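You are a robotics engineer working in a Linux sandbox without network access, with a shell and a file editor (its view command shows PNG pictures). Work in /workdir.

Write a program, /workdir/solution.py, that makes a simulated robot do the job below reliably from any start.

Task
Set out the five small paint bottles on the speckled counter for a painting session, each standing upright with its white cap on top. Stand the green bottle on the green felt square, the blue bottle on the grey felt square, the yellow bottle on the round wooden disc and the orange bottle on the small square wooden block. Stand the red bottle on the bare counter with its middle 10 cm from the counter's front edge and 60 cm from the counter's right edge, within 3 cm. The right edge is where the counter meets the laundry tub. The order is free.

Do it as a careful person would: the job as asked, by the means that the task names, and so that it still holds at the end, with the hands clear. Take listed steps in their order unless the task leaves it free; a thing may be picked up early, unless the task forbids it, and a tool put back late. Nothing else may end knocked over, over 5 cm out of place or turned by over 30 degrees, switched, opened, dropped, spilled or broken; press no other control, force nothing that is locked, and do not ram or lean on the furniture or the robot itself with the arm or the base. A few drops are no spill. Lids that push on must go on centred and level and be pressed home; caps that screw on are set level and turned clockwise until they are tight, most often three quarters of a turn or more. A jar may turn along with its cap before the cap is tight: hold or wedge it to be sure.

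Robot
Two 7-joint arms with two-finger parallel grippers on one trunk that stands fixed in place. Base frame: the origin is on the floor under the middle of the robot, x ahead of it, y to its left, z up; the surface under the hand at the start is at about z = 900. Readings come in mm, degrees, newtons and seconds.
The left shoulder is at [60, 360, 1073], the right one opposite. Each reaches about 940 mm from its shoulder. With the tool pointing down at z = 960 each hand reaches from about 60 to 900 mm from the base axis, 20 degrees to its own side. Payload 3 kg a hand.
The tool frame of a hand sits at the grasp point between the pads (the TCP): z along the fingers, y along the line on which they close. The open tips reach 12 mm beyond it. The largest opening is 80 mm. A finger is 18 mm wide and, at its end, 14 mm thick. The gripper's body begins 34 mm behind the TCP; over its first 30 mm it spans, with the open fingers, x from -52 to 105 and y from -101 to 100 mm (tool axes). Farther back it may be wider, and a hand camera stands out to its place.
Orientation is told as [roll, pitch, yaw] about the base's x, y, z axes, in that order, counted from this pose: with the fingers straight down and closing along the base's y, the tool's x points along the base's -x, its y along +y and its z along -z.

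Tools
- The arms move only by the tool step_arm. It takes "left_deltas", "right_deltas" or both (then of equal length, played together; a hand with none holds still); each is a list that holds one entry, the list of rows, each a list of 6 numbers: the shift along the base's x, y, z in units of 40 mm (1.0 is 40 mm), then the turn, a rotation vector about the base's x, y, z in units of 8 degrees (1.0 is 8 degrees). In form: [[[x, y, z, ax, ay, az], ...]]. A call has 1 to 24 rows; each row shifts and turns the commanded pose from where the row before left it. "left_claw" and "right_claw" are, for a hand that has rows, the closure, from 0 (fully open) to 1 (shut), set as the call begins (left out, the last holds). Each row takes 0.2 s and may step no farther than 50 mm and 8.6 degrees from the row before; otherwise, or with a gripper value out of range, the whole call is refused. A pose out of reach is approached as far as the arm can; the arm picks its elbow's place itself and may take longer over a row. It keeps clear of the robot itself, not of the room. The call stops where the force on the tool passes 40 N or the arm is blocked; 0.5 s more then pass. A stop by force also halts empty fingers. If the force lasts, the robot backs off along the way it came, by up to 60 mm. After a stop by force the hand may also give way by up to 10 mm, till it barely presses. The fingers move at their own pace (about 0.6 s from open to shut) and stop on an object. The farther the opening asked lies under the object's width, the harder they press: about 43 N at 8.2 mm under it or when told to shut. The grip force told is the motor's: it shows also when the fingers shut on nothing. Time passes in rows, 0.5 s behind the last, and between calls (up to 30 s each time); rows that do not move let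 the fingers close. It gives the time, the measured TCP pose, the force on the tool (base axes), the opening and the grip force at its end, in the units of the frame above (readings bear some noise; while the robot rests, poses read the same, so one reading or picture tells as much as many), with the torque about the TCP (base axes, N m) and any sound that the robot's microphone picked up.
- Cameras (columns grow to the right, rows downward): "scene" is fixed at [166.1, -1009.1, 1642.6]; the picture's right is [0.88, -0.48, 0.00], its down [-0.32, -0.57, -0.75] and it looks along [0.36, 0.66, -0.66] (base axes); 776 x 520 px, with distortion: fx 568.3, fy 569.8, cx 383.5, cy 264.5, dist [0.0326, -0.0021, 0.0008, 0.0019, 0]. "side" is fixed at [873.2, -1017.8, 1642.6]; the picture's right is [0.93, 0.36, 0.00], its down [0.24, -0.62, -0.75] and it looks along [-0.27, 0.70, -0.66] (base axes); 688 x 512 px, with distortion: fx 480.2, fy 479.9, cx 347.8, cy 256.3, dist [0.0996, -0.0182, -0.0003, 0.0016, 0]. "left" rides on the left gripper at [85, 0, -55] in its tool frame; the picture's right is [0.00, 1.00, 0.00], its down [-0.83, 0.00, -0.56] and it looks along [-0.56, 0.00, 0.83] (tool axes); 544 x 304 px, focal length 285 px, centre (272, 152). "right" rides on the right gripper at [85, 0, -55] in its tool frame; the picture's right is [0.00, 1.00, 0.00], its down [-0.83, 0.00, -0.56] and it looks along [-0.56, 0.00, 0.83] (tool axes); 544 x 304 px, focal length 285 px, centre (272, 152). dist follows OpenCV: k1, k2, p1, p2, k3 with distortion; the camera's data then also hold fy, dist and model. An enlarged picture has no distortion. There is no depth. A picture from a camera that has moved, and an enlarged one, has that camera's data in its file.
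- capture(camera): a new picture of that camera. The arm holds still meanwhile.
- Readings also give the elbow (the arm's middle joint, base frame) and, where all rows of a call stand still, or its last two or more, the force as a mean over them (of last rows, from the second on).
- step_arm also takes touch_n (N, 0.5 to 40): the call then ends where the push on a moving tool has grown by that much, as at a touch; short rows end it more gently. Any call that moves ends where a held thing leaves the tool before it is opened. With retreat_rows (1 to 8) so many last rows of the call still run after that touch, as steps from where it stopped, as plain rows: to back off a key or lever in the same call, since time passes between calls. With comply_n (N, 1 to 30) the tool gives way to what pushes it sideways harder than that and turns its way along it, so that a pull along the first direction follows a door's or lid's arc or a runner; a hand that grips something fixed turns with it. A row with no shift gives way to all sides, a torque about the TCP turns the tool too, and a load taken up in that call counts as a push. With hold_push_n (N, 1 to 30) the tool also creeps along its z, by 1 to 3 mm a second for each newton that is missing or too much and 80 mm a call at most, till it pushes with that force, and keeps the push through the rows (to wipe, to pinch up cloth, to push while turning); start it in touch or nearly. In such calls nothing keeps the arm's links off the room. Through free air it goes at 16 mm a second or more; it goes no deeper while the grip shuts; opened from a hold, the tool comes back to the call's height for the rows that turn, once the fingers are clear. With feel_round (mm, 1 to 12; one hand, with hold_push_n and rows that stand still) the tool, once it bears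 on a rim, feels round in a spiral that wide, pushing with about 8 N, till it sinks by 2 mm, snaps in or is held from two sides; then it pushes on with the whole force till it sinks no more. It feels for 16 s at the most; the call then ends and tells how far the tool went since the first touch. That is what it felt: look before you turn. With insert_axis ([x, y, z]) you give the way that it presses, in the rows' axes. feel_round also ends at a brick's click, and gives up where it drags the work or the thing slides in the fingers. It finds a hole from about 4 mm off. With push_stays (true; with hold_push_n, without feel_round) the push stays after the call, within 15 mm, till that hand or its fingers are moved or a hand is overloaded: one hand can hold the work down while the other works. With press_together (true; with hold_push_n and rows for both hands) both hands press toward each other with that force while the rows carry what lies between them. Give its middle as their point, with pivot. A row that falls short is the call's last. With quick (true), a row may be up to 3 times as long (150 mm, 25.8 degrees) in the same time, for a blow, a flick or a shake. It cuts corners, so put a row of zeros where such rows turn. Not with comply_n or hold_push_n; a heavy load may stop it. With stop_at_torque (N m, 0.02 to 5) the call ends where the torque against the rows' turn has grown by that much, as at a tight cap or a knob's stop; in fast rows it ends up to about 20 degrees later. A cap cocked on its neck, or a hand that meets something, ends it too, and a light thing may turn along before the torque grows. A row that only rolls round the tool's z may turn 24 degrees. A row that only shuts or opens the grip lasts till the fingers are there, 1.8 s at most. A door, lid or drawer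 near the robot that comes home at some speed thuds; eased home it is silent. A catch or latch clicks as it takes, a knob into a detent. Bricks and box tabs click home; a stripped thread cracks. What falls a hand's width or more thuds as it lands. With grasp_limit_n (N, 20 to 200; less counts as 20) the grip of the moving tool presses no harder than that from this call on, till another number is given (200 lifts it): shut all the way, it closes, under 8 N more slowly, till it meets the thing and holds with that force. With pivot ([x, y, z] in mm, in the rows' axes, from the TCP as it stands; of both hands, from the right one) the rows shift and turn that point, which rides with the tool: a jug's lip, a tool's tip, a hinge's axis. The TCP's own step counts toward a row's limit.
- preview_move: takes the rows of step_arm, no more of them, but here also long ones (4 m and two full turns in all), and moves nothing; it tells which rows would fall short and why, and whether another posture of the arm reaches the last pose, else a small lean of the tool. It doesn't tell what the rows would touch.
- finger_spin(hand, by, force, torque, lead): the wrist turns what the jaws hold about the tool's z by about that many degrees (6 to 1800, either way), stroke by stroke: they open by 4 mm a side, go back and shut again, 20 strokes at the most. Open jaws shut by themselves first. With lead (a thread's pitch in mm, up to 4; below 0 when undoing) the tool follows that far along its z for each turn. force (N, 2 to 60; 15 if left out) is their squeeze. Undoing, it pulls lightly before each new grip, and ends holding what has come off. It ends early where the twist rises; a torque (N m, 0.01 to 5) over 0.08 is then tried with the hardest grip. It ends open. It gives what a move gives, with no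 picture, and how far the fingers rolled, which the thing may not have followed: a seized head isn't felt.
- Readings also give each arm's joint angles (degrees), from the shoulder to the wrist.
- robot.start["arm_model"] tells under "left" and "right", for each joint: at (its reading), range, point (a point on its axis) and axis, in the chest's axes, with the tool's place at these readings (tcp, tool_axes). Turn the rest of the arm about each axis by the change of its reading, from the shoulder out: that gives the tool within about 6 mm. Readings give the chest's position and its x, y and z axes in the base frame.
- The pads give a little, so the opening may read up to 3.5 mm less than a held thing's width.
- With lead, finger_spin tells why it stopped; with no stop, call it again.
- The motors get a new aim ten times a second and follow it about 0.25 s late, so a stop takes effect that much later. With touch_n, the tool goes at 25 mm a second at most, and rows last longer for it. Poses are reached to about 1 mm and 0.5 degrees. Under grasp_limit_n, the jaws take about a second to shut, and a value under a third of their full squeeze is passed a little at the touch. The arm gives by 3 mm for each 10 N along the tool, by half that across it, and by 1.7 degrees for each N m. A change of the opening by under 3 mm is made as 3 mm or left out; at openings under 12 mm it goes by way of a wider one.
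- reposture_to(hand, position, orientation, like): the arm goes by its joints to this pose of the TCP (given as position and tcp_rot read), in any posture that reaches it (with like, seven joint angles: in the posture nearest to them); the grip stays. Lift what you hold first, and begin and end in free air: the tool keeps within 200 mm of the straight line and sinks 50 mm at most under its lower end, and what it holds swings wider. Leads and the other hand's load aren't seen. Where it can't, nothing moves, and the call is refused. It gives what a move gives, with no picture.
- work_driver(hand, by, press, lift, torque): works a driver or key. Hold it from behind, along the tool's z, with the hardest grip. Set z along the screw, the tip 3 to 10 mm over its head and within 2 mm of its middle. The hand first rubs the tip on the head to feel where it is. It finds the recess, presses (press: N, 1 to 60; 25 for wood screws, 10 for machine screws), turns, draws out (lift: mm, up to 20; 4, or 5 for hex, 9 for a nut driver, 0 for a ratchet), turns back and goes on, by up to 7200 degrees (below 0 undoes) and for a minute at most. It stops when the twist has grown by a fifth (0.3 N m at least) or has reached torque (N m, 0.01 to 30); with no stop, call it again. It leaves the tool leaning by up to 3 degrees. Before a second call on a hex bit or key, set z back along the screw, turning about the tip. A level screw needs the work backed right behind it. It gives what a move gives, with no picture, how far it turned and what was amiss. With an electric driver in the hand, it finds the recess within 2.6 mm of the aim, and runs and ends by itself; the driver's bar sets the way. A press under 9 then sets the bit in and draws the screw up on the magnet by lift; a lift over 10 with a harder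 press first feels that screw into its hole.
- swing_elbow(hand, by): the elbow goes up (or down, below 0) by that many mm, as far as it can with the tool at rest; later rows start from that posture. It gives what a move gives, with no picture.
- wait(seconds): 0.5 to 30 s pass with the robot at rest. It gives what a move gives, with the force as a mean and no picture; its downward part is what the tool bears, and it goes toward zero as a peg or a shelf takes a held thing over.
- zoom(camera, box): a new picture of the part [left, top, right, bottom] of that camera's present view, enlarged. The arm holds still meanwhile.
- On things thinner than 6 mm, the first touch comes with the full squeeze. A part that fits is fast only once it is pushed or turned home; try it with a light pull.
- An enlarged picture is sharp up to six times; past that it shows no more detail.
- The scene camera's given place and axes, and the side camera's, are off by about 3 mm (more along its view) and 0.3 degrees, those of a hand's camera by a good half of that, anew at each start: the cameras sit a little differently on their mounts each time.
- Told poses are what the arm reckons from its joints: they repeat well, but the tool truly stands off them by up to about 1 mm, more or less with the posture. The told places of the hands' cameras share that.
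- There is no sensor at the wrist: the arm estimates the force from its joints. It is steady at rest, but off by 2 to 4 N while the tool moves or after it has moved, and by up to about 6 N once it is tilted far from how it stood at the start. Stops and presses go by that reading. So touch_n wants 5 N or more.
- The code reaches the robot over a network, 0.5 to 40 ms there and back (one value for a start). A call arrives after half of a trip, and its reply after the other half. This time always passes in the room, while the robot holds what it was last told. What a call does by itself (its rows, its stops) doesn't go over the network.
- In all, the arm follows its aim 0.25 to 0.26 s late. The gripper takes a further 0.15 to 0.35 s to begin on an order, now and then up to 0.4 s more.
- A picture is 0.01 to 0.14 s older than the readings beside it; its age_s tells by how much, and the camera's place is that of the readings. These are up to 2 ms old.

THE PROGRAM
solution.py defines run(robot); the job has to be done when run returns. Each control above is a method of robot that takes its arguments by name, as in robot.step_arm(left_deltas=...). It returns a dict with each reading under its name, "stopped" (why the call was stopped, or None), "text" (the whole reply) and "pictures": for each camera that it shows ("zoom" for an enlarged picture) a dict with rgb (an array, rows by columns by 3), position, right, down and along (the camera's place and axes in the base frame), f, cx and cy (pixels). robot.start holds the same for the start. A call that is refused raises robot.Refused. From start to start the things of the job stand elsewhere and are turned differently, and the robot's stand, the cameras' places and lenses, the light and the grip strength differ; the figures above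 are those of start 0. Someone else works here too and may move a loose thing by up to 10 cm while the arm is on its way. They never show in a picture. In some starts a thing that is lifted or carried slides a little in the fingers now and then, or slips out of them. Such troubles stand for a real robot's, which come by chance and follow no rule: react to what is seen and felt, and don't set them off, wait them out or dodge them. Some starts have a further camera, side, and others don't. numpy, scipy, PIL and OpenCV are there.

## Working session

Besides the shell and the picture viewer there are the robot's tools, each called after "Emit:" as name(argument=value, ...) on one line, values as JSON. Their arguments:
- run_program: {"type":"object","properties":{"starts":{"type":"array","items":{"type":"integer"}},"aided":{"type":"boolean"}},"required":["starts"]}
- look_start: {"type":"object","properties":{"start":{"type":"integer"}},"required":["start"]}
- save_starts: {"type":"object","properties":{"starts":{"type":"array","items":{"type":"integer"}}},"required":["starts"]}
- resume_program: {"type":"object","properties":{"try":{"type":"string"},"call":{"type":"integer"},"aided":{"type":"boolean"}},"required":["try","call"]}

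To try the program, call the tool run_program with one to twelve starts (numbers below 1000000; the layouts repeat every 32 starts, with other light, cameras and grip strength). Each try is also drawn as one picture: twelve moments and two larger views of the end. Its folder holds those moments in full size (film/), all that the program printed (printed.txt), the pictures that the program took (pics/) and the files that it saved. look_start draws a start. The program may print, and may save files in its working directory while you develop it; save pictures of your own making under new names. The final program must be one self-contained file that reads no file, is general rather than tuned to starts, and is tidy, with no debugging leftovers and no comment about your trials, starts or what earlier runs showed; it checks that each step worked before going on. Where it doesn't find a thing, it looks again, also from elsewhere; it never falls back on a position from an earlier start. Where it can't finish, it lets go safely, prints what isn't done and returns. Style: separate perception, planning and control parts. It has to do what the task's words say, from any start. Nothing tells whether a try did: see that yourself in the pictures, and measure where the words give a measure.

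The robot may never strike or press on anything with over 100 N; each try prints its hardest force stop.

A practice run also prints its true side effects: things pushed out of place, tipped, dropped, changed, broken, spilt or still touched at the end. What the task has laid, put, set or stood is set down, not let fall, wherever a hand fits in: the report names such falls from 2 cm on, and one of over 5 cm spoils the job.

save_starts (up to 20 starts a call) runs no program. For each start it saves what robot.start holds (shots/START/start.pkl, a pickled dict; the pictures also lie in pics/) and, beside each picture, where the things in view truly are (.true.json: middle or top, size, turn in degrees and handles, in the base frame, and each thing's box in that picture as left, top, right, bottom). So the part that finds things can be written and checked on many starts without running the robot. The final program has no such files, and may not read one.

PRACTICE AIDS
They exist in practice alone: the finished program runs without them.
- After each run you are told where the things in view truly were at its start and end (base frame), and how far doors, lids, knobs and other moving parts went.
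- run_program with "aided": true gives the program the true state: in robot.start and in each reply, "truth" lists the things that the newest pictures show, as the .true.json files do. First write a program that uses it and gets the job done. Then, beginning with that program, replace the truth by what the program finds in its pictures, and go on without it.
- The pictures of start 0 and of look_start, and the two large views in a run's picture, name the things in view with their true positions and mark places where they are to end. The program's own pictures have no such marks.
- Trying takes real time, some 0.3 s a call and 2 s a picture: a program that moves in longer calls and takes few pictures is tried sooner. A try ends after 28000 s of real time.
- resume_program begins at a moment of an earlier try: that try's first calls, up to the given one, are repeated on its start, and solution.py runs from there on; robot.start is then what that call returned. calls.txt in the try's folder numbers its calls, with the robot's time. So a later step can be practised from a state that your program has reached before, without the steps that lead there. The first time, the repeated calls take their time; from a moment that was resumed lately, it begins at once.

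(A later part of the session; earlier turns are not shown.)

Emit:
run_program(starts=[0,1,2,3,4,5], aided=true)

```text
start 0: the program ran to its end; ended at 107 s after 128 calls; force stops 1, the hardest at 40 N; side effects: none; picture: runs/005_start0/film.png
truly, at the start (base frame, mm): paint bottle middle [560.0, 156.0, 949.0], turned 81.0 degrees; felt patch middle [702.0, 265.0, 903.0], turned 2.0 degrees; paint bottle middle [720.0, 180.0, 949.0], turned 0.0 degrees; felt patch middle [586.0, 248.0, 903.0], turned -74.0 degrees; paint bottle middle [580.0, -250.0, 949.0], turned 0.0 degrees; wooden blank middle [631.0, -333.0, 904.0], turned 46.0 degrees; paint bottle middle [653.0, -243.0, 949.0], turned 62.0 degrees; printing block middle [630.0, 79.0, 912.0], turned -173.0 degrees; paint bottle middle [611.0, 14.0, 949.0], turned 166.0 degrees; dye counter top top [650.0, -160.0, 900.0], turned -90.0 degrees; hot plate dial middle [707.0, -370.0, 939.0], turned to 0.0 degrees (shut 0.0, open 160.0); magnifier light middle [612.0, 406.0, 969.0], turned -90.0 degrees; dye pot middle [860.0, -320.0, 1035.0], turned -90.0 degrees; magnifier light switch middle [612.0, 412.0, 920.0], turned to -10.0 degrees (shut -10.0, open 10.0); batik wax pot dial middle [802.0, 240.0, 932.0], turned to 0.0 degrees (shut 0.0, open 140.0); spare battery middle [730.0, 390.0, 925.0], turned 0.0 degrees
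truly, at the end (base frame, mm): paint bottle middle [703.0, 264.0, 955.0], turned 171.0 degrees; felt patch middle [702.0, 265.0, 903.0], turned 2.0 degrees; paint bottle middle [586.0, 247.0, 955.0], turned 70.0 degrees; felt patch middle [586.0, 248.0, 903.0], turned -74.0 degrees; paint bottle middle [631.0, -333.0, 957.0], turned -45.0 degrees; wooden blank middle [631.0, -333.0, 904.0], turned 46.0 degrees; paint bottle middle [630.0, 79.0, 973.0], turned 95.0 degrees; printing block middle [630.0, 79.0, 912.0], turned -173.0 degrees; paint bottle middle [630.0, -180.0, 949.0], turned 136.0 degrees; dye counter top top [650.0, -160.0, 900.0], turned -90.0 degrees; ultrasonic cleaner start key middle [804.0, -40.0, 942.0], slid to -0.0 (shut 0.0, open 3.0); ultrasonic cleaner lid middle [889.0, 10.0, 999.0], turned to -0.0 degrees (shut 0.0, open 95.0); batik wax pot dial middle [802.0, 240.0, 932.0], turned to 0.0 degrees (shut 0.0, open 140.0); ultrasonic cleaner middle [877.0, 10.0, 948.0], turned -90.0 degrees; batik wax pot middle [885.0, 240.0, 955.0], turned -90.0 degrees; magnifier light middle [612.0, 406.0, 969.0], turned -90.0 degrees
truly, parts that move: hot plate dial turns from 0 (shut) to 160 (open) degrees: 0 at the start, 0 to 0 on the way, 0 at the end; magnifier light switch turns from -10 (shut) to 10 (open) degrees: -10 at the start, -10 to -10 on the way, -10 at the end; batik wax pot dial turns from 0 (shut) to 140 (open) degrees: 0 at the start, 0 to 0 on the way, 0 at the end; ultrasonic cleaner start key slides from 0 (shut) to 3 (open) mm: -0 at the start, -0 to -0 on the way, -0 at the end; dye tools drawer slides from 0 (shut) to 328 (open) mm: 0 at the start, 0 to 0 on the way, 0 at the end; ultrasonic cleaner lid turns from 0 (shut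) to 95 (open) degrees: -0 at the start, -0 to -0 on the way, -0 at the end
r 5.5 stopped in row 13 (right hand): the force on the tool changed by as much as was asked; the commanded pose now lies on the row's line, as far along as the tool got w 30.1 F [-0.3, -2.0, -1.0] 43.0 84.9 []
   HELD touched red [ -0.6  -0.3 -34.5] tilt 0
  move right [ 631. -180.  984.] err 0.1 None w 56.0 F [-0.3, -2.0, -1.1] 0.0 86.2 []
  move right [ 631. -180.  984.] err 0.0 None w 56.0 F [-0.2, -2.0, -1.2] 0.1 86.9 []
  move right [ 631. -180. 1150.] err 1.0 None w 56.0 F [-1.0, -1.2, -1.6] 0.0 88.4 []
   HELD after red [   0.3   -0.4 -201.3] tilt 0
RESULT red [0. 0. 0.] 0
== orange right
  move right [ 653. -243. 1150.] err 0.8 None w 60.0 F [-0.7, 1.0, -0.9] 0.1 89.8 []
  move right [ 653. -243. 1080.] err 0.5 None w 60.0 F [-1.0, 1.1, 0.3] 0.0 90.8 []
  move right [ 653. -243. 1025.] err 0.8 None w 60.0 F [-0.9, -0.5, 0.6] 0.0 91.7 []
  move right [ 653. -243.  984.] err 0.7 None w 60.0 F [-0.8, 0.0, -0.3] 0.1 92.9 []
  move right [ 653. -243.  984.] err 2.1 None w 29.4 F [-1.1, -1.2, 3.6] 42.9 94.1 []
  move right [ 653. -243.  984.] err 4.7 stopped in row 1 (right hand): the force on the tool passed its limit at 40 N (the readings are from after the stop); the commanded pose is now the measured one w 25.3 F [0.7, -0.6, -0.2] 42.6 94.8 []
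   HELD shut orange [  0.6  -1.2 -39.7] tilt 0
  move right [ 653. -243. 1015.] err 0.6 None w 25.3 F [-1.0, 0.8, -1.4] 42.8 95.7 []
   HELD lift30 orange [  0.8  -0.5 -39.7] tilt 0
  move right [ 653. -243. 1110.] err 0.5 None w 25.3 F [-0.4, 0.7, -2.7] 42.6 97.0 []
   HELD lifted orange [  1.2  -0.1 -40.4] tilt 0
  move right [ 630.   79. 1110.] err 1.0 None w 25.1 F [-0.7, -0.7, -0.5] 42.6 99.8 []
   HELD carried orange [  0.7   0.2 -40.6] tilt 0
  move right [ 630.   79. 1038.] err 0.8 None w 25.1 F [-0.9, 0.5, -0.3] 43.3 100.9 []
   HELD lowered orange [  1.4  -0.8 -40.3] tilt 0
  move right [ 630.   79. 1002.] err 11.3 stopped in row 12 (right hand): the force on the tool changed by as much as was asked; the commanded pose now lies on the row's line, as far along as the tool got w 25.1 F [0.2, 0.1, -0.3] 43.2 103.8 []
   HELD touched orange [  0.1  -0.5 -40.3] tilt 0
  move right [ 630.   78. 1013.] err 0.0 None w 56.2 F [0.3, 0.2, -0.2] 0.1 105.0 []
  move right [ 630.   78. 1013.] err 0.1 None w 56.2 F [0.6, 0.0, -1.3] 0.2 105.7 []
  move right [ 630.   78. 1150.] err 1.2 None w 56.2 F [-2.0, -0.5, -2.1] 0.0 107.0 []
   HELD after orange [ 1.00e-01  1.10e+00 -1.76e+02] tilt 0
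RESULT orange [0. 0. 0.] 0

start 1: the program ran to its end; ended at 102 s after 128 calls; force stops 0; side effects: none; picture: runs/005_start1/film.png
truly, at the start (base frame, mm): paint bottle middle [580.0, 155.0, 949.0], turned 109.0 degrees; felt patch middle [740.0, 282.0, 903.0], turned 121.0 degrees; paint bottle middle [706.0, 176.0, 949.0], turned -75.0 degrees; felt patch middle [579.0, 263.0, 903.0], turned 109.0 degrees; paint bottle middle [588.0, -224.0, 949.0], turned -44.0 degrees; wooden blank middle [599.0, -376.0, 904.0], turned -4.0 degrees; paint bottle middle [681.0, -231.0, 949.0], turned 55.0 degrees; printing block middle [627.0, 66.0, 912.0], turned 161.0 degrees; paint bottle middle [645.0, -32.0, 949.0], turned 159.0 degrees; dye counter top top [650.0, -160.0, 900.0], turned -90.0 degrees; hot plate dial middle [707.0, -370.0, 939.0], turned to 0.0 degrees (shut 0.0, open 160.0); dye pot middle [860.0, -320.0, 1035.0], turned -90.0 degrees; dye jug middle [620.0, -520.0, 972.0], turned -90.0 degrees; magnifier light middle [612.0, 406.0, 969.0], turned -90.0 degrees; magnifier light switch middle [612.0, 412.0, 920.0], turned to -10.0 degrees (shut -10.0, open 10.0); hot plate middle [852.0, -320.0, 941.0], turned -90.0 degrees
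truly, at the end (base frame, mm): paint bottle middle [740.0, 281.0, 955.0], turned 110.0 degrees; felt patch middle [740.0, 282.0, 903.0], turned 121.0 degrees; paint bottle middle [579.0, 262.0, 955.0], turned 0.0 degrees; felt patch middle [579.0, 263.0, 903.0], turned 109.0 degrees; paint bottle middle [593.0, -378.0, 957.0], turned -119.0 degrees; wooden blank middle [599.0, -376.0, 904.0], turned -4.0 degrees; paint bottle middle [627.0, 66.0, 973.0], turned 57.0 degrees; printing block middle [627.0, 66.0, 912.0], turned 161.0 degrees; paint bottle middle [629.0, -174.0, 949.0], turned 158.0 degrees; dye counter top top [650.0, -160.0, 900.0], turned -90.0 degrees; ultrasonic cleaner start key middle [804.0, -40.0, 942.0], slid to -0.0 (shut 0.0, open 3.0); ultrasonic cleaner lid middle [889.0, 10.0, 999.0], turned to -0.0 degrees (shut 0.0, open 95.0); batik wax pot dial middle [802.0, 240.0, 932.0], turned to 0.0 degrees (shut 0.0, open 140.0); ultrasonic cleaner middle [877.0, 10.0, 948.0], turned -90.0 degrees; batik wax pot middle [885.0, 240.0, 955.0], turned -90.0 degrees; sign board middle [310.0, 570.0, 866.0], turned 0.0 degrees
truly, parts that move: hot plate dial turns from 0 (shut) to 160 (open) degrees: 0 at the start, 0 to 0 on the way, 0 at the end; magnifier light switch turns from -10 (shut) to 10 (open) degrees: -10 at the start, -10 to -10 on the way, -10 at the end; ultrasonic cleaner start key slides from 0 (shut) to 3 (open) mm: -0 at the start, -0 to -0 on the way, -0 at the end; ultrasonic cleaner lid turns from 0 (shut) to 95 (open) degrees: -0 at the start, -0 to -0 on the way, -0 at the end; batik wax pot dial turns from 0 (shut) to 140 (open) degrees: 0 at the start, 0 to 0 on the way, 0 at the end
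 right [ 630. -180. 1014.] err 0.5 None w 30.1 F [-1.1, -2.9, -1.0] 22.1 76.8 []
   HELD lowered red [ -0.6   0.9 -35.3] tilt 5
  move right [ 630. -180.  978.] err 7.5 stopped in row 13 (right hand): the force on the tool changed by as much as was asked; the commanded pose now lies on the row's line, as far along as the tool got w 30.1 F [1.3, -1.5, -1.0] 22.3 79.9 []
   HELD touched red [ -0.7   0.8 -35.5] tilt 5
  move right [ 631. -180.  986.] err 1.0 None w 56.1 F [1.8, -0.8, -0.2] 0.1 81.1 []
  move right [ 631. -180.  986.] err 0.3 None w 56.1 F [-0.4, -0.1, 1.0] 0.1 81.8 []
  move right [ 631. -180. 1150.] err 0.7 None w 56.1 F [-0.6, -2.0, 0.8] 0.1 83.3 []
   HELD after red [  -2.1    5.6 -200.5] tilt 0
RESULT red [-1.  6.  0.] 0
== orange right
  move right [ 681. -231. 1150.] err 0.6 None w 60.1 F [-0.2, -3.5, -1.2] 0.0 84.7 []
  move right [ 681. -231. 1080.] err 0.5 None w 60.1 F [-0.5, 0.3, -0.5] 0.0 85.7 []
  move right [ 681. -231. 1025.] err 0.6 None w 60.1 F [-1.8, -1.2, -1.7] 0.1 86.7 []
  move right [ 681. -231.  984.] err 0.1 None w 60.1 F [1.0, -1.9, 0.2] 0.0 87.8 []
  move right [ 681. -231.  984.] err 2.1 None w 28.2 F [-1.8, -1.4, 3.8] 21.7 89.0 []
  move right [ 681. -231.  984.] err 2.3 None w 27.9 F [-1.8, -1.7, 7.0] 22.0 89.8 []
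   HELD shut orange [  0.3  -0.3 -37.3] tilt 1
  move right [ 681. -231. 1015.] err 4.5 None w 24.5 F [0.9, -2.0, -2.6] 22.4 90.7 []
   HELD lift30 orange [  0.2  -0.1 -42.6] tilt 1
  move right [ 681. -231. 1110.] err 0.7 None w 24.5 F [-0.7, -0.2, -0.4] 22.2 92.0 []
   HELD lifted orange [  0.4  -0.8 -41.8] tilt 1
  move right [ 627.   66. 1110.] err 0.3 None w 24.5 F [0.2, -0.9, -1.1] 21.6 94.7 []
   HELD carried orange [  0.3   0.  -42.1] tilt 0
  move right [ 627.   66. 1038.] err 0.4 None w 24.5 F [-1.9, -0.2, 0.4] 21.9 95.8 []
   HELD lowered orange [  0.4  -0.1 -41.9] tilt 0
  move right [ 627.   66. 1002.] err 13.3 stopped in row 11 (right hand): the force on the tool changed by as much as was asked; the commanded pose now lies on the row's line, as far along as the tool got w 24.5 F [-1.0, 0.1, -0.4] 21.9 98.4 []
   HELD touched orange [  0.5  -0.4 -42.3] tilt 0
  move right [ 626.   66. 1015.] err 0.0 None w 55.5 F [-1.3, 0.1, -0.5] 0.1 99.7 []
  move right [ 626.   66. 1015.] err 0.1 None w 55.5 F [-0.6, -0.6, -0.9] 0.1 100.4 []
  move right [ 626.   66. 1150.] err 0.6 None w 55.5 F [-0.2, -1.8, -0.8] 0.1 101.7 []
   HELD after orange [   0.8   -0.8 -176.7] tilt 0
RESULT orange [0. 0. 0.] 0

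start 2: the program ran to its end; ended at 105 s after 128 calls; force stops 0; side effects: none; picture: runs/005_start2/film.png
truly, at the start (base frame, mm): paint bottle middle [548.0, 235.0, 949.0], turned 156.0 degrees; felt patch middle [680.0, 320.0, 903.0], turned 0.0 degrees; paint bottle middle [670.0, 230.0, 949.0], turned 0.0 degrees; felt patch middle [555.0, 326.0, 903.0], turned -61.0 degrees; paint bottle middle [548.0, -160.0, 949.0], turned 169.0 degrees; wooden blank middle [533.0, -298.0, 904.0], turned 50.0 degrees; paint bottle middle [620.0, -190.0, 949.0], turned 0.0 degrees; printing block middle [688.0, -74.0, 912.0], turned 1.0 degrees; paint bottle middle [590.0, 54.0, 949.0], turned 52.0 degrees; dye counter top top [600.0, -110.0, 900.0], turned -90.0 degrees; magnifier light middle [562.0, 456.0, 969.0], turned -90.0 degrees; batik wax pot dial middle [752.0, 290.0, 932.0], turned to 0.0 degrees (shut 0.0, open 140.0); spare battery middle [680.0, 440.0, 925.0], turned 0.0 degrees; hot plate dial middle [657.0, -320.0, 939.0], turned to 0.0 degrees (shut 0.0, open 160.0); magnifier light switch middle [562.0, 462.0, 920.0], turned to -10.0 degrees (shut -10.0, open 10.0); dye pot middle [810.0, -270.0, 1035.0], turned -90.0 degrees
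truly, at the end (base frame, mm): paint bottle middle [681.0, 320.0, 955.0], turned 63.0 degrees; felt patch middle [680.0, 320.0, 903.0], turned 0.0 degrees; paint bottle middle [556.0, 326.0, 955.0], turned 90.0 degrees; felt patch middle [555.0, 326.0, 903.0], turned -61.0 degrees; paint bottle middle [533.0, -298.0, 957.0], turned 141.0 degrees; wooden blank middle [533.0, -298.0, 904.0], turned 50.0 degrees; paint bottle middle [688.0, -74.0, 973.0], turned 0.0 degrees; printing block middle [688.0, -74.0, 912.0], turned 1.0 degrees; paint bottle middle [579.0, -129.0, 949.0], turned 28.0 degrees; dye counter top top [600.0, -110.0, 900.0], turned -90.0 degrees; ultrasonic cleaner start key middle [754.0, 10.0, 942.0], slid to -0.0 (shut 0.0, open 3.0); ultrasonic cleaner lid middle [839.0, 60.0, 999.0], turned to -0.0 degrees (shut 0.0, open 95.0); dye pot middle [810.0, -270.0, 1035.0], turned -90.0 degrees; ultrasonic cleaner middle [827.0, 60.0, 948.0], turned -90.0 degrees; hot plate middle [802.0, -270.0, 941.0], turned -90.0 degrees; hot plate dial middle [657.0, -320.0, 939.0], turned to 0.0 degrees (shut 0.0, open 160.0)
truly, parts that move: batik wax pot dial turns from 0 (shut) to 140 (open) degrees: 0 at the start, 0 to 0 on the way, 0 at the end; hot plate dial turns from 0 (shut) to 160 (open) degrees: 0 at the start, 0 to 0 on the way, 0 at the end; magnifier light switch turns from -10 (shut) to 10 (open) degrees: -10 at the start, -10 to -10 on the way, -10 at the end; ultrasonic cleaner start key slides from 0 (shut) to 3 (open) mm: -0 at the start, -0 to -0 on the way, -0 at the end; ultrasonic cleaner lid turns from 0 (shut) to 95 (open) degrees: -0 at the start, -0 to -0 on the way, -0 at the end; dye tools drawer slides from 0 (shut) to 328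 (open) mm: 0 at the start, 0 to 0 on the way, 0 at the end
  move right [ 580. -130. 1014.] err 0.6 None w 23.3 F [-0.3, 1.6, 0.6] 40.0 82.4 []
   HELD lowered red [ -1.1   0.6 -57.5] tilt 1
  move right [ 580. -130.  978.] err 29.1 stopped in row 5 (right hand): the force on the tool changed by as much as was asked; the commanded pose now lies on the row's line, as far along as the tool got w 23.3 F [-1.2, 0.9, -0.8] 40.0 84.0 []
   HELD touched red [ -0.8   0.1 -58.1] tilt 1
  move right [ 581. -129. 1007.] err 1.2 None w 56.3 F [-1.1, 1.5, -0.8] 0.1 85.2 []
  move right [ 581. -129. 1007.] err 0.2 None w 56.3 F [-0.7, -0.1, -1.4] 0.1 86.0 []
  move right [ 581. -129. 1150.] err 0.8 None w 56.3 F [-1.8, -0.7, -2.9] 0.0 87.3 []
   HELD after red [  -1.2   -0.5 -201. ] tilt 0
RESULT red [-1.  1.  0.] 0
== orange right
  move right [ 620. -190. 1150.] err 0.5 None w 60.3 F [-1.1, -0.5, 0.5] 0.0 88.3 []
  move right [ 620. -190. 1080.] err 0.8 None w 60.3 F [-1.5, -0.2, 0.1] 0.2 89.2 []
  move right [ 620. -190. 1025.] err 0.6 None w 60.3 F [-1.7, 2.6, 0.1] 0.0 90.2 []
  move right [ 620. -190.  984.] err 1.0 None w 60.3 F [-3.3, 0.3, 0.0] 0.0 91.4 []
  move right [ 620. -190.  984.] err 2.9 None w 26.4 F [-2.9, 0.0, 6.0] 40.3 92.7 []
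  move right [ 620. -190.  984.] err 2.9 None w 26.4 F [-2.6, 1.2, 9.6] 40.2 93.4 []
   HELD shut orange [ -0.3  -0.1 -37.9] tilt 0
  move right [ 620. -190. 1015.] err 6.5 None w 26.4 F [-0.6, -0.2, -2.6] 40.2 94.4 []
   HELD lift30 orange [ -0.4  -0.2 -37.6] tilt 0
  move right [ 620. -190. 1110.] err 0.5 None w 26.4 F [-0.7, 2.3, -2.0] 39.5 95.8 []
   HELD lifted orange [ -0.1  -0.4 -37.7] tilt 0
  move right [ 688.  -74. 1110.] err 0.9 None w 26.4 F [-0.9, -0.2, -1.1] 40.5 97.6 []
   HELD carried orange [  0.7  -0.3 -38.4] tilt 0
  move right [ 688.  -74. 1038.] err 0.5 None w 26.4 F [-1.3, 2.5, -0.3] 40.0 98.8 []
   HELD lowered orange [ -0.2  -0.4 -38.3] tilt 0
  move right [ 688.  -74. 1002.] err 9.1 stopped in row 12 (right hand): the force on the tool changed by as much as was asked; the commanded pose now lies on the row's line, as far along as the tool got w 26.4 F [-1.1, 0.3, 1.2] 40.1 101.8 []
   HELD touched orange [ -0.4  -0.3 -38.1] tilt 0
  move right [ 688.  -74. 1011.] err 0.2 None w 56.3 F [-2.4, 0.6, -0.7] 0.0 103.0 []
  move right [ 688.  -74. 1011.] err 1.0 None w 56.3 F [-0.8, 0.8, -0.7] 0.0 103.8 []
  move right [ 688.  -74. 1150.] err 0.3 None w 56.3 F [-0.9, 1.1, -0.7] 0.0 105.1 []
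   HELD after orange [  -0.5    0.  -177. ] tilt 0
RESULT orange [0. 0. 0.] 0

start 3: the program ran to its end; ended at 115 s after 128 calls; force stops 0; side effects: none; picture: runs/005_start3/film.png
truly, at the start (base frame, mm): paint bottle middle [530.0, 270.0, 949.0], turned 0.0 degrees; felt patch middle [669.0, 362.0, 903.0], turned 10.0 degrees; paint bottle middle [670.0, 280.0, 949.0], turned 0.0 degrees; felt patch middle [538.0, 356.0, 903.0], turned 70.0 degrees; paint bottle middle [540.0, -135.0, 949.0], turned 78.0 degrees; wooden blank middle [538.0, -227.0, 904.0], turned 151.0 degrees; paint bottle middle [620.0, -140.0, 949.0], turned 0.0 degrees; printing block middle [515.0, 183.0, 912.0], turned 0.0 degrees; paint bottle middle [563.0, 116.0, 949.0], turned -19.0 degrees; dye counter top top [600.0, -60.0, 900.0], turned -90.0 degrees; hot plate dial middle [657.0, -270.0, 939.0], turned to 0.0 degrees (shut 0.0, open 160.0); dye pot middle [810.0, -220.0, 1035.0], turned -90.0 degrees; dye jug middle [570.0, -420.0, 972.0], turned -90.0 degrees; hot plate middle [802.0, -220.0, 941.0], turned -90.0 degrees; ultrasonic cleaner start key middle [754.0, 60.0, 942.0], slid to -0.0 (shut 0.0, open 3.0); magnifier light middle [562.0, 506.0, 969.0], turned -90.0 degrees
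truly, at the end (base frame, mm): paint bottle middle [669.0, 361.0, 955.0], turned 90.0 degrees; felt patch middle [669.0, 362.0, 903.0], turned 10.0 degrees; paint bottle middle [539.0, 357.0, 955.0], turned 103.0 degrees; felt patch middle [538.0, 356.0, 903.0], turned 70.0 degrees; paint bottle middle [538.0, -228.0, 957.0], turned 81.0 degrees; wooden blank middle [538.0, -227.0, 904.0], turned 151.0 degrees; paint bottle middle [515.0, 181.0, 973.0], turned 12.0 degrees; printing block middle [515.0, 183.0, 912.0], turned 0.0 degrees; paint bottle middle [580.0, -80.0, 949.0], turned -36.0 degrees; dye counter top top [600.0, -60.0, 900.0], turned -90.0 degrees; ultrasonic cleaner start key middle [754.0, 60.0, 942.0], slid to -0.0 (shut 0.0, open 3.0); batik wax pot dial middle [752.0, 340.0, 932.0], turned to 0.0 degrees (shut 0.0, open 140.0); ultrasonic cleaner lid middle [839.0, 110.0, 999.0], turned to -0.0 degrees (shut 0.0, open 95.0); magnifier light middle [562.0, 506.0, 969.0], turned -90.0 degrees; magnifier light switch middle [562.0, 512.0, 920.0], turned to -10.0 degrees (shut -10.0, open 10.0); ultrasonic cleaner middle [827.0, 110.0, 948.0], turned -90.0 degrees
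truly, parts that move: hot plate dial turns from 0 (shut) to 160 (open) degrees: 0 at the start, 0 to 0 on the way, 0 at the end; ultrasonic cleaner start key slides from 0 (shut) to 3 (open) mm: -0 at the start, -0 to -0 on the way, -0 at the end; magnifier light switch turns from -10 (shut) to 10 (open) degrees: -10 at the start, -10 to -10 on the way, -10 at the end; dye tools drawer slides from 0 (shut) to 328 (open) mm: 0 at the start, 0 to 0 on the way, 0 at the end; wool wash bottle pump slides from 0 (shut) to 16 (open) mm: -0 at the start, -0 to -0 on the way, -0 at the end; batik wax pot dial turns from 0 (shut) to 140 (open) degrees: 0 at the start, 0 to 0 on the way, 0 at the end; ultrasonic cleaner lid turns from 0 (shut) to 95 (open) degrees: -0 at the start, -0 to -0 on the way, -0 at the end
22.5 81.0 []
   HELD lowered red [ -0.3  -0.4 -39.1] tilt 0
  move left [580. -80. 978.] err 10.3 stopped in row 12 (left hand): the force on the tool changed by as much as was asked; the commanded pose now lies on the row's line, as far along as the tool got w 25.5 F [0.2, -0.8, 0.3] 22.8 83.9 []
   HELD touched red [  0.5   0.2 -39.3] tilt 0
  move left [580. -80. 988.] err 0.0 None w 56.3 F [0.3, -1.0, 0.0] 0.0 85.2 []
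  move left [580. -80. 988.] err 0.1 None w 56.3 F [0.4, -1.0, 1.9] 0.0 85.9 []
  move left [ 580.  -80. 1150.] err 1.0 None w 56.3 F [-1.0, -0.1, -0.6] 0.0 87.4 []
   HELD after red [ 2.000e-01 -5.000e-01 -2.011e+02] tilt 0
RESULT red [0. 0. 0.] 0
== orange right
  move left [ 380  480 1250] err 1.0 None w 56.3 F [-0.1, -2.0, 0.8] 0.0 91.2 []
  move right [ 620. -140. 1150.] err 1.6 None w 60.5 F [-0.2, 2.0, 1.3] 0.1 94.6 []
  move right [ 620. -140. 1080.] err 1.4 None w 60.5 F [-1.0, -0.1, 1.8] 0.0 95.6 []
  move right [ 620. -140. 1025.] err 1.4 None w 60.5 F [0.2, 0.1, 0.9] 0.0 97.3 []
  move right [ 620. -140.  984.] err 0.9 None w 60.5 F [0.9, 1.6, 1.1] 0.0 98.4 []
  move right [ 620. -140.  984.] err 1.6 None w 28.3 F [-0.7, 1.5, 2.1] 23.0 99.8 []
  move right [ 620. -140.  984.] err 1.6 None w 28.3 F [-1.7, 1.2, 5.7] 23.1 100.6 []
   HELD shut orange [  0.   -1.2 -36.6] tilt 0
  move right [ 620. -140. 1015.] err 2.6 None w 25.5 F [0.3, 1.9, -1.2] 23.3 101.5 []
   HELD lift30 orange [ -0.7  -1.  -39.4] tilt 1
  move right [ 620. -140. 1110.] err 0.7 None w 25.5 F [-0.3, 2.0, -0.7] 23.0 102.8 []
   HELD lifted orange [ -0.1  -1.5 -39.5] tilt 1
  move right [ 515.  183. 1110.] err 0.7 None w 25.5 F [0.2, 1.4, 0.5] 23.0 106.5 []
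   HELD carried orange [  1.1  -1.7 -38.9] tilt 0
  move right [ 515.  183. 1038.] err 0.9 None w 25.5 F [-0.1, -0.1, -0.3] 22.9 107.8 []
   HELD lowered orange [  0.3  -1.7 -39.5] tilt 0
  move right [ 515.  183. 1002.] err 10.7 stopped in row 12 (right hand): the force on the tool changed by as much as was asked; the commanded pose now lies on the row's line, as far along as the tool got w 25.5 F [-0.2, 0.9, 1.7] 22.9 110.8 []
   HELD touched orange [  0.8  -1.7 -39.7] tilt 1
  move right [ 514.  183. 1013.] err 1.4 None w 56.6 F [-0.5, 0.4, 1.2] 0.1 112.8 []
  move right [ 514.  183. 1013.] err 1.0 None w 56.6 F [-0.5, 0.0, 0.7] 0.0 113.5 []
  move right [ 514.  183. 1150.] err 0.7 None w 56.6 F [-0.5, 1.5, 0.6] 0.1 114.8 []
   HELD after orange [   1.5   -1.8 -176.9] tilt 0
RESULT orange [ 0. -2.  0.] 0

start 4: the program ran to its end; ended at 91 s after 122 calls; force stops 0; side effects: none; picture: runs/005_start4/film.png
truly, at the start (base frame, mm): paint bottle middle [509.0, -249.0, 949.0], turned -82.0 degrees; felt patch middle [648.0, -279.0, 903.0], turned 87.0 degrees; paint bottle middle [580.0, -345.0, 949.0], turned 49.0 degrees; felt patch middle [442.0, -327.0, 903.0], turned 170.0 degrees; paint bottle middle [229.0, -542.0, 949.0], turned 174.0 degrees; wooden blank middle [170.0, -665.0, 904.0], turned -45.0 degrees; paint bottle middle [269.0, -608.0, 949.0], turned -45.0 degrees; printing block middle [356.0, -552.0, 912.0], turned -71.0 degrees; paint bottle middle [389.0, -431.0, 949.0], turned -45.0 degrees; dye counter top top [311.0, -537.0, 900.0], turned -135.0 degrees; magnifier light middle [684.0, -111.0, 969.0], turned -135.0 degrees; magnifier light switch middle [688.0, -106.0, 920.0], turned to -10.0 degrees (shut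 -10.0, open 10.0); ultrasonic cleaner start key middle [505.0, -561.0, 942.0], slid to -0.0 (shut 0.0, open 3.0); ultrasonic cleaner lid middle [601.0, -586.0, 999.0], turned to -0.0 degrees (shut 0.0, open 95.0); spare battery middle [757.0, -205.0, 925.0], turned -45.0 degrees; ultrasonic cleaner middle [592.0, -578.0, 948.0], turned -135.0 degrees
truly, at the end (base frame, mm): paint bottle middle [508.0, -250.0, 949.0], turned -82.0 degrees; felt patch middle [648.0, -279.0, 903.0], turned 87.0 degrees; paint bottle middle [580.0, -345.0, 949.0], turned 53.0 degrees; felt patch middle [442.0, -327.0, 903.0], turned 170.0 degrees; paint bottle middle [170.0, -665.0, 957.0], turned -137.0 degrees; wooden blank middle [170.0, -665.0, 904.0], turned -45.0 degrees; paint bottle middle [356.0, -551.0, 973.0], turned -45.0 degrees; printing block middle [356.0, -552.0, 912.0], turned -71.0 degrees; paint bottle middle [282.0, -536.0, 949.0], turned -46.0 degrees; dye counter top top [311.0, -537.0, 900.0], turned -135.0 degrees; ultrasonic cleaner start key middle [505.0, -561.0, 942.0], slid to -0.0 (shut 0.0, open 3.0); dye pot middle [346.0, -799.0, 1035.0], turned -135.0 degrees; ultrasonic cleaner lid middle [601.0, -586.0, 999.0], turned to -0.0 degrees (shut 0.0, open 95.0); hot plate dial middle [203.0, -726.0, 939.0], turned to 0.0 degrees (shut 0.0, open 160.0); hot plate middle [341.0, -794.0, 941.0], turned -135.0 degrees; ultrasonic cleaner middle [592.0, -578.0, 948.0], turned -135.0 degrees
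truly, parts that move: magnifier light switch turns from -10 (shut) to 10 (open) degrees: -10 at the start, -10 to -10 on the way, -10 at the end; ultrasonic cleaner start key slides from 0 (shut) to 3 (open) mm: -0 at the start, -0 to -0 on the way, -0 at the end; ultrasonic cleaner lid turns from 0 (shut) to 95 (open) degrees: -0 at the start, -0 to -0 on the way, -0 at the end; hot plate dial turns from 0 (shut) to 160 (open) degrees: 0 at the start, 0 to 0 on the way, 0 at the end; batik wax pot dial turns from 0 (shut) to 140 (open) degrees: 0 at the start, 0 to 0 on the way, 0 at the end
r 0.5 None w 23.8 F [-0.1, 0.4, -0.6] 40.0 66.7 []
   HELD lowered red [ -0.6  -0.4 -43.3] tilt 0
  move right [ 283. -537.  978.] err 14.5 stopped in row 10 (right hand): the force on the tool changed by as much as was asked; the commanded pose now lies on the row's line, as far along as the tool got w 23.8 F [-0.2, -0.6, 0.8] 40.2 69.3 []
   HELD touched red [ -0.4   0.8 -43.5] tilt 0
  move right [ 282. -537.  992.] err 0.2 None w 55.6 F [-0.1, -0.2, -0.1] 0.1 70.6 []
  move right [ 282. -537.  992.] err 0.2 None w 55.6 F [0.0, -0.2, -0.1] 0.0 71.3 []
  move right [ 282. -537. 1150.] err 0.7 None w 55.6 F [-0.5, -1.9, -1.4] 0.1 72.7 []
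   HELD after red [ 2.000e-01  1.100e+00 -2.011e+02] tilt 0
RESULT red [-0.71572875  1.          0.        ] 0
== orange right
  move right [ 269. -608. 1150.] err 0.4 None w 59.8 F [0.1, 0.6, 0.2] 0.1 73.6 []
  move right [ 269. -608. 1080.] err 1.4 None w 59.8 F [-1.5, 0.4, -0.4] 0.0 74.6 []
  move right [ 269. -608. 1025.] err 1.2 None w 59.8 F [-0.2, 1.4, -0.3] 0.1 75.6 []
  move right [ 269. -608.  984.] err 1.0 None w 59.8 F [-0.3, 0.3, 0.2] 0.0 76.8 []
  move right [ 269. -608.  984.] err 3.1 None w 26.6 F [-0.9, 1.9, 6.2] 40.0 78.8 []
  move right [ 269. -608.  984.] err 3.1 None w 26.6 F [-1.3, 2.8, 13.7] 39.1 79.5 []
   HELD shut orange [ -0.7   0.5 -38. ] tilt 0
  move right [ 269. -608. 1015.] err 5.4 None w 26.6 F [-0.6, 1.3, -1.5] 40.0 80.5 []
   HELD lift30 orange [ -0.6   0.3 -38.7] tilt 0
  move right [ 269. -608. 1110.] err 0.8 None w 26.6 F [-0.5, 0.3, -1.6] 39.8 81.9 []
   HELD lifted orange [ -0.3   0.3 -38.2] tilt 0
  move right [ 356. -552. 1110.] err 0.9 None w 26.6 F [-1.3, 0.1, -0.9] 39.6 83.2 []
   HELD carried orange [ -0.2   0.1 -38.1] tilt 0
  move right [ 356. -552. 1038.] err 0.2 None w 26.6 F [-0.9, -0.3, -0.4] 39.6 84.4 []
   HELD lowered orange [ -0.2   0.1 -38. ] tilt 0
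  move right [ 356. -552. 1002.] err 9.1 stopped in row 12 (right hand): the force on the tool changed by as much as was asked; the commanded pose now lies on the row's line, as far along as the tool got w 26.6 F [-0.8, -0.5, 1.1] 39.1 87.4 []
   HELD touched orange [  0.1   0.8 -38.1] tilt 0
  move right [ 356. -552. 1011.] err 0.2 None w 55.6 F [-0.1, -0.8, 0.9] 0.1 88.7 []
  move right [ 356. -552. 1011.] err 0.3 None w 55.6 F [-1.0, -0.7, 0.5] 0.1 89.4 []
  move right [ 356. -552. 1150.] err 0.5 None w 55.6 F [-1.1, -0.4, -1.0] 0.0 90.8 []
   HELD after orange [   0.5    0.8 -176.7] tilt 0
RESULT orange [0. 1. 0.] 0

start 5: the program ran to its end; ended at 104 s after 128 calls; force stops 1, the hardest at 40 N; side effects: none; picture: runs/005_start5/film.png
truly, at the start (base frame, mm): paint bottle middle [570.0, 295.0, 949.0], turned 172.0 degrees; felt patch middle [742.0, 390.0, 903.0], turned 119.0 degrees; paint bottle middle [723.0, 298.0, 949.0], turned 101.0 degrees; felt patch middle [582.0, 396.0, 903.0], turned -86.0 degrees; paint bottle middle [571.0, -127.0, 949.0], turned 46.0 degrees; wooden blank middle [612.0, -261.0, 904.0], turned -68.0 degrees; paint bottle middle [655.0, -142.0, 949.0], turned -128.0 degrees; printing block middle [656.0, -14.0, 912.0], turned 84.0 degrees; paint bottle middle [630.0, 158.0, 949.0], turned 157.0 degrees; dye counter top top [650.0, -60.0, 900.0], turned -90.0 degrees; magnifier light middle [612.0, 506.0, 969.0], turned -90.0 degrees; magnifier light switch middle [612.0, 512.0, 920.0], turned to -10.0 degrees (shut -10.0, open 10.0); hot plate dial middle [707.0, -270.0, 939.0], turned to 0.0 degrees (shut 0.0, open 160.0); dye jug middle [620.0, -420.0, 972.0], turned -90.0 degrees; batik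 wax pot dial middle [802.0, 340.0, 932.0], turned to 0.0 degrees (shut 0.0, open 140.0); spare battery middle [730.0, 490.0, 925.0], turned 0.0 degrees
truly, at the end (base frame, mm): paint bottle middle [742.0, 390.0, 955.0], turned 172.0 degrees; felt patch middle [742.0, 390.0, 903.0], turned 119.0 degrees; paint bottle middle [582.0, 395.0, 955.0], turned 174.0 degrees; felt patch middle [582.0, 396.0, 903.0], turned -86.0 degrees; paint bottle middle [612.0, -260.0, 957.0], turned -15.0 degrees; wooden blank middle [612.0, -261.0, 904.0], turned -68.0 degrees; paint bottle middle [658.0, -17.0, 973.0], turned -69.0 degrees; printing block middle [656.0, -14.0, 912.0], turned 84.0 degrees; paint bottle middle [632.0, -77.0, 949.0], turned 126.0 degrees; dye counter top top [650.0, -60.0, 900.0], turned -90.0 degrees; ultrasonic cleaner start key middle [804.0, 60.0, 942.0], slid to -0.0 (shut 0.0, open 3.0); ultrasonic cleaner lid middle [889.0, 110.0, 999.0], turned to -0.0 degrees (shut 0.0, open 95.0); dye pot middle [860.0, -220.0, 1035.0], turned -90.0 degrees; hot plate dial middle [707.0, -270.0, 939.0], turned to 0.0 degrees (shut 0.0, open 160.0); ultrasonic cleaner middle [877.0, 110.0, 948.0], turned -90.0 degrees; hot plate middle [852.0, -220.0, 941.0], turned -90.0 degrees
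truly, parts that move: magnifier light switch turns from -10 (shut) to 10 (open) degrees: -10 at the start, -10 to -10 on the way, -10 at the end; hot plate dial turns from 0 (shut) to 160 (open) degrees: 0 at the start, 0 to 0 on the way, 0 at the end; batik wax pot dial turns from 0 (shut) to 140 (open) degrees: 0 at the start, 0 to 0 on the way, 0 at the end; ultrasonic cleaner start key slides from 0 (shut) to 3 (open) mm: -0 at the start, -0 to -0 on the way, -0 at the end; ultrasonic cleaner lid turns from 0 (shut) to 95 (open) degrees: -0 at the start, -0 to -0 on the way, -0 at the end; wool wash bottle pump slides from 0 (shut) to 16 (open) mm: -0 at the start, -0 to -0 on the way, -0 at the end; dye tools drawer slides from 0 (shut) to 328 (open) mm: 0 at the start, 0 to 0 on the way, 0 at the end
 F [2.2, -0.6, 0.3] 34.1 73.6 []
   HELD lowered red [  0.2   0.4 -35.8] tilt 4
  move left [630. -80. 978.] err 7.4 stopped in row 12 (left hand): the force on the tool changed by as much as was asked; the commanded pose now lies on the row's line, as far along as the tool got w 30.1 F [1.1, 0.9, 2.9] 34.0 76.4 []
   HELD touched red [  0.9   0.4 -35.4] tilt 4
  move left [630. -80. 985.] err 0.1 None w 56.1 F [0.9, 0.9, 2.7] 0.0 77.6 []
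  move left [630. -80. 985.] err 0.1 None w 56.1 F [0.9, 0.9, 2.6] 0.2 78.3 []
  move left [ 630.  -80. 1150.] err 0.9 None w 56.1 F [0.0, -1.9, 0.1] 0.1 79.8 []
   HELD after red [   1.6    2.6 -200.7] tilt 0
RESULT red [2. 3. 0.] 0
== orange right
  move left [ 380  480 1250] err 0.5 None w 56.1 F [0.1, -0.7, 0.5] 0.0 83.5 []
  move right [ 655. -142. 1150.] err 1.0 None w 60.3 F [1.2, -2.3, 0.9] 0.1 86.4 []
  move right [ 655. -142. 1080.] err 1.2 None w 60.3 F [0.1, -0.9, 0.6] 0.0 87.3 []
  move right [ 655. -142. 1025.] err 0.4 None w 60.3 F [0.7, -2.3, 1.6] 0.0 89.0 []
  move right [ 655. -142.  984.] err 0.3 None w 60.3 F [1.1, -0.6, 2.3] 0.1 90.1 []
  move right [ 655. -142.  984.] err 0.9 None w 30.6 F [0.3, -1.3, 2.1] 33.8 91.8 []
  move right [ 655. -142.  984.] err 0.9 None w 30.6 F [-0.4, -1.8, 3.8] 33.9 92.5 []
   HELD shut orange [  0.2  -0.3 -35.8] tilt 3
  move right [ 655. -142. 1015.] err 1.7 None w 30.4 F [-0.2, -1.3, -0.1] 33.1 93.5 []
   HELD lift30 orange [ -0.2  -1.2 -35.5] tilt 4
  move right [ 655. -142. 1110.] err 1.2 None w 30.4 F [1.0, -2.0, -0.5] 32.3 94.8 []
   HELD lifted orange [ -0.5  -1.  -35.9] tilt 4
  move right [ 656.  -14. 1110.] err 0.8 None w 30.4 F [0.4, -1.8, 0.5] 32.9 96.9 []
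   HELD carried orange [  0.4   0.1 -35.5] tilt 4
  move right [ 656.  -14. 1038.] err 0.9 None w 30.4 F [1.1, -1.1, 1.6] 32.5 98.0 []
   HELD lowered orange [  0.8  -0.4 -35.7] tilt 4
  move right [ 656.  -14. 1002.] err 7.4 stopped in row 12 (right hand): the force on the tool changed by as much as was asked; the commanded pose now lies on the row's line, as far along as the tool got w 30.4 F [0.5, -2.4, 0.4] 32.6 101.0 []
   HELD touched orange [  0.8  -0.5 -35.4] tilt 4
  move right [ 656.  -14. 1009.] err 0.1 None w 56.4 F [-0.1, -2.7, 1.0] 0.1 102.2 []
  move right [ 656.  -14. 1009.] err 0.0 None w 56.4 F [-0.5, -2.2, 1.1] 0.0 102.9 []
  move right [ 656.  -14. 1150.] err 0.9 None w 56.4 F [0.7, -1.9, 0.6] 0.1 104.2 []
   HELD after orange [   1.9   -2.7 -176.6] tilt 0
RESULT orange [ 2. -3.  0.] 0
```

```bash
cd /workdir; for n in 0 1 2 3 4 5; do echo "#### $n"; grep -E "^==|MOVED|HELD|RESULT|fallen" runs/005_start$n/printed.txt | grep -v "HELD after" | sed -e 's/HELD //' -e 's/  */ /g' | awk '/^==/{printf "\n%s: ",$2; next} /MOVED|RESULT|fallen/{printf " {%s}",$0; next} {gsub(/[][]/,""); printf " %s(%s,t%s)",$1,$(NF-2),$NF}'; echo; done; grep -A8 "== green" runs/005_start4/printed.txt | cut -c1-250
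```

```text
#### 0

yellow:  shut(-38.9,t0) lift30(-39.2,t1) lifted(-39.5,t0) carried(-39.2,t1) lowered(-39.2,t0) touched(-38.9,t1) {RESULT yellow [0. 0. 0.] 0}
green:  shut(-37.8,t0) lift30(-37.5,t1) lifted(-37.7,t1) carried(-37.6,t0) lowered(-37.3,t0) touched(-37.4,t0) {RESULT green [ 1. -1. 0.] 0}
blue:  shut(-38.9,t0) lift30(-38.7,t1) lifted(-38.5,t1) carried(-39.1,t0) lowered(-39.2,t1) touched(-38.7,t1) {RESULT blue [ 0. -1. 0.] 0}
red:  shut(-34.1,t1) lift30(-34.8,t0) lifted(-34.3,t1) carried(-34.6,t0) lowered(-34.1,t0) touched(-34.5,t0) {RESULT red [0. 0. 0.] 0}
orange:  shut(-39.7,t0) lift30(-39.7,t0) lifted(-40.4,t0) carried(-40.6,t0) lowered(-40.3,t0) touched(-40.3,t0) {RESULT orange [0. 0. 0.] 0}
#### 1

yellow:  shut(-35.6,t3) lift30(-35.9,t5) lifted(-35.4,t5) carried(-35.8,t6) lowered(-35.9,t5) touched(-35.6,t5) {RESULT yellow [-6. -2. 0.] 0}
green:  shut(-36.7,t0) lift30(-43.1,t1) lifted(-43.,t1) carried(-42.8,t1) lowered(-42.7,t1) touched(-42.3,t1) {RESULT green [ 0. -1. 0.] 0}
blue:  shut(-33.8,t1) lift30(-34.1,t0) lifted(-33.9,t1) carried(-33.9,t0) lowered(-33.8,t0) touched(-33.6,t1) {RESULT blue [ 0. -1. 0.] 0}
red:  shut(-34.7,t3) lift30(-36.,t5) lifted(-35.8,t5) carried(-36.1,t5) lowered(-35.3,t5) touched(-35.5,t5) {RESULT red [-1. 6. 0.] 0}
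orange:  shut(-37.3,t1) lift30(-42.6,t1) lifted(-41.8,t1) carried(-42.1,t0) lowered(-41.9,t0) touched(-42.3,t0) {RESULT orange [0. 0. 0.] 0}
#### 2

yellow:  shut(-38.6,t0) lift30(-38.3,t1) lifted(-38.4,t0) carried(-38.9,t0) lowered(-38.4,t0) touched(-38.6,t0) {RESULT yellow [0. 0. 0.] 0}
green:  shut(-39.,t0) lift30(-38.3,t0) lifted(-38.7,t0) carried(-39.,t1) lowered(-38.9,t0) touched(-38.8,t0) {RESULT green [1. 0. 0.] 0}
blue:  shut(-34.,t1) lift30(-34.7,t1) lifted(-34.6,t0) carried(-34.2,t1) lowered(-33.8,t1) touched(-34.1,t1) {RESULT blue [1. 0. 0.] 0}
red:  shut(-39.3,t0) lift30(-58.1,t1) lifted(-58.2,t1) carried(-58.,t1) lowered(-57.5,t1) touched(-58.1,t1) {RESULT red [-1. 1. 0.] 0}
orange:  shut(-37.9,t0) lift30(-37.6,t0) lifted(-37.7,t0) carried(-38.4,t0) lowered(-38.3,t0) touched(-38.1,t0) {RESULT orange [0. 0. 0.] 0}
#### 3

yellow:  shut(-36.1,t1) lift30(-40.,t0) lifted(-40.1,t0) carried(-39.7,t0) lowered(-39.6,t0) touched(-39.8,t0) {RESULT yellow [ 0. -1. 0.] 0}
green:  shut(-36.2,t0) lift30(-39.1,t0) lifted(-39.,t0) carried(-38.9,t0) lowered(-39.1,t0) touched(-38.8,t0) {RESULT green [ 0. -1. 0.] 0}
blue:  shut(-36.8,t0) lift30(-39.4,t1) lifted(-40.3,t1) carried(-39.4,t1) lowered(-39.2,t2) touched(-39.6,t1) {RESULT blue [1. 1. 0.] 0}
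red:  shut(-35.7,t0) lift30(-39.,t0) lifted(-39.7,t1) carried(-38.9,t1) lowered(-39.1,t0) touched(-39.3,t0) {RESULT red [0. 0. 0.] 0}
orange:  shut(-36.6,t0) lift30(-39.4,t1) lifted(-39.5,t1) carried(-38.9,t0) lowered(-39.5,t0) touched(-39.7,t1) {RESULT orange [ 0. -2. 0.] 0}
#### 4

yellow:  shut(-38.8,t0) lift30(-38.6,t0) lifted(-39.3,t0) carried(-39.1,t0) lowered(-39.2,t0) touched(-38.9,t0) {RESULT yellow [0. 0. 0.] 0}
green:  shut(-39.1,t0) lift30(-39.,t1) lifted(-132.1,t1) carried(-160.7,t0) lowered(-71.5,t0) {RESULT green [-140. 29. -6.] 0}
blue:  shut(-34.7,t1) lift30(-34.5,t1) lifted(-134.4,t0) carried(-160.6,t0) lowered(-70.9,t0) {RESULT blue [138. -18. -6.] 0}
red:  shut(-34.2,t1) lift30(-43.3,t0) lifted(-43.4,t0) carried(-43.,t0) lowered(-43.3,t0) touched(-43.5,t0) {RESULT red [-0.71572875 1. 0. ] 0}
orange:  shut(-38.,t0) lift30(-38.7,t0) lifted(-38.2,t0) carried(-38.1,t0) lowered(-38.,t0) touched(-38.1,t0) {RESULT orange [0. 1. 0.] 0}
#### 5

yellow:  shut(-37.1,t0) lift30(-38.9,t1) lifted(-39.1,t0) carried(-39.4,t0) lowered(-39.1,t0) touched(-39.5,t0) {RESULT yellow [0. 1. 0.] 0}
green:  shut(-34.8,t0) lift30(-34.2,t0) lifted(-34.8,t0) carried(-34.1,t0) lowered(-34.3,t0) touched(-34.1,t0) {RESULT green [0. 0. 0.] 0}
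blue:  shut(-37.2,t1) lift30(-39.8,t0) lifted(-39.3,t0) carried(-39.6,t1) lowered(-39.1,t0) touched(-39.3,t0) {RESULT blue [ 0. -1. 0.] 0}
red:  shut(-35.5,t2) lift30(-35.2,t4) lifted(-35.8,t4) carried(-35.1,t4) lowered(-35.8,t4) touched(-35.4,t4) {RESULT red [2. 3. 0.] 0}
orange:  shut(-35.8,t3) lift30(-35.5,t4) lifted(-35.9,t4) carried(-35.5,t4) lowered(-35.7,t4) touched(-35.4,t4) {RESULT orange [ 2. -3. 0.] 0}
== green right
  move right [ 509. -249. 1150.] err 0.9 None w 59.8 F [-1.9, -1.2, -0.6] 0.1 26.0 []
  move right [ 509. -249. 1080.] err 1.7 None w 59.8 F [-0.4, -0.4, -0.4] 0.0 27.0 []
  move right [ 509. -249. 1025.] err 1.0 None w 59.8 F [1.3, -1.4, -1.1] 0.2 28.0 []
  move right [ 509. -249.  984.] err 1.2 None w 59.8 F [0.9, 0.1, -0.4] 0.2 29.1 []
  move right [ 509. -249.  984.] err 4.1 None w 25.9 F [0.8, 0.6, 7.4] 39.0 31.0 []
  move right [ 509. -249.  984.] err 4.1 None w 25.9 F [-2.2, 0.4, 16.1] 38.7 31.7 []
   HELD shut green [  0.6  -0.5 -39.1] tilt 0
  move right [ 509. -249. 1015.] err 8.1 None w 25.9 F [1.6, 1.4, -2.2] 38.4 32.7 []
```

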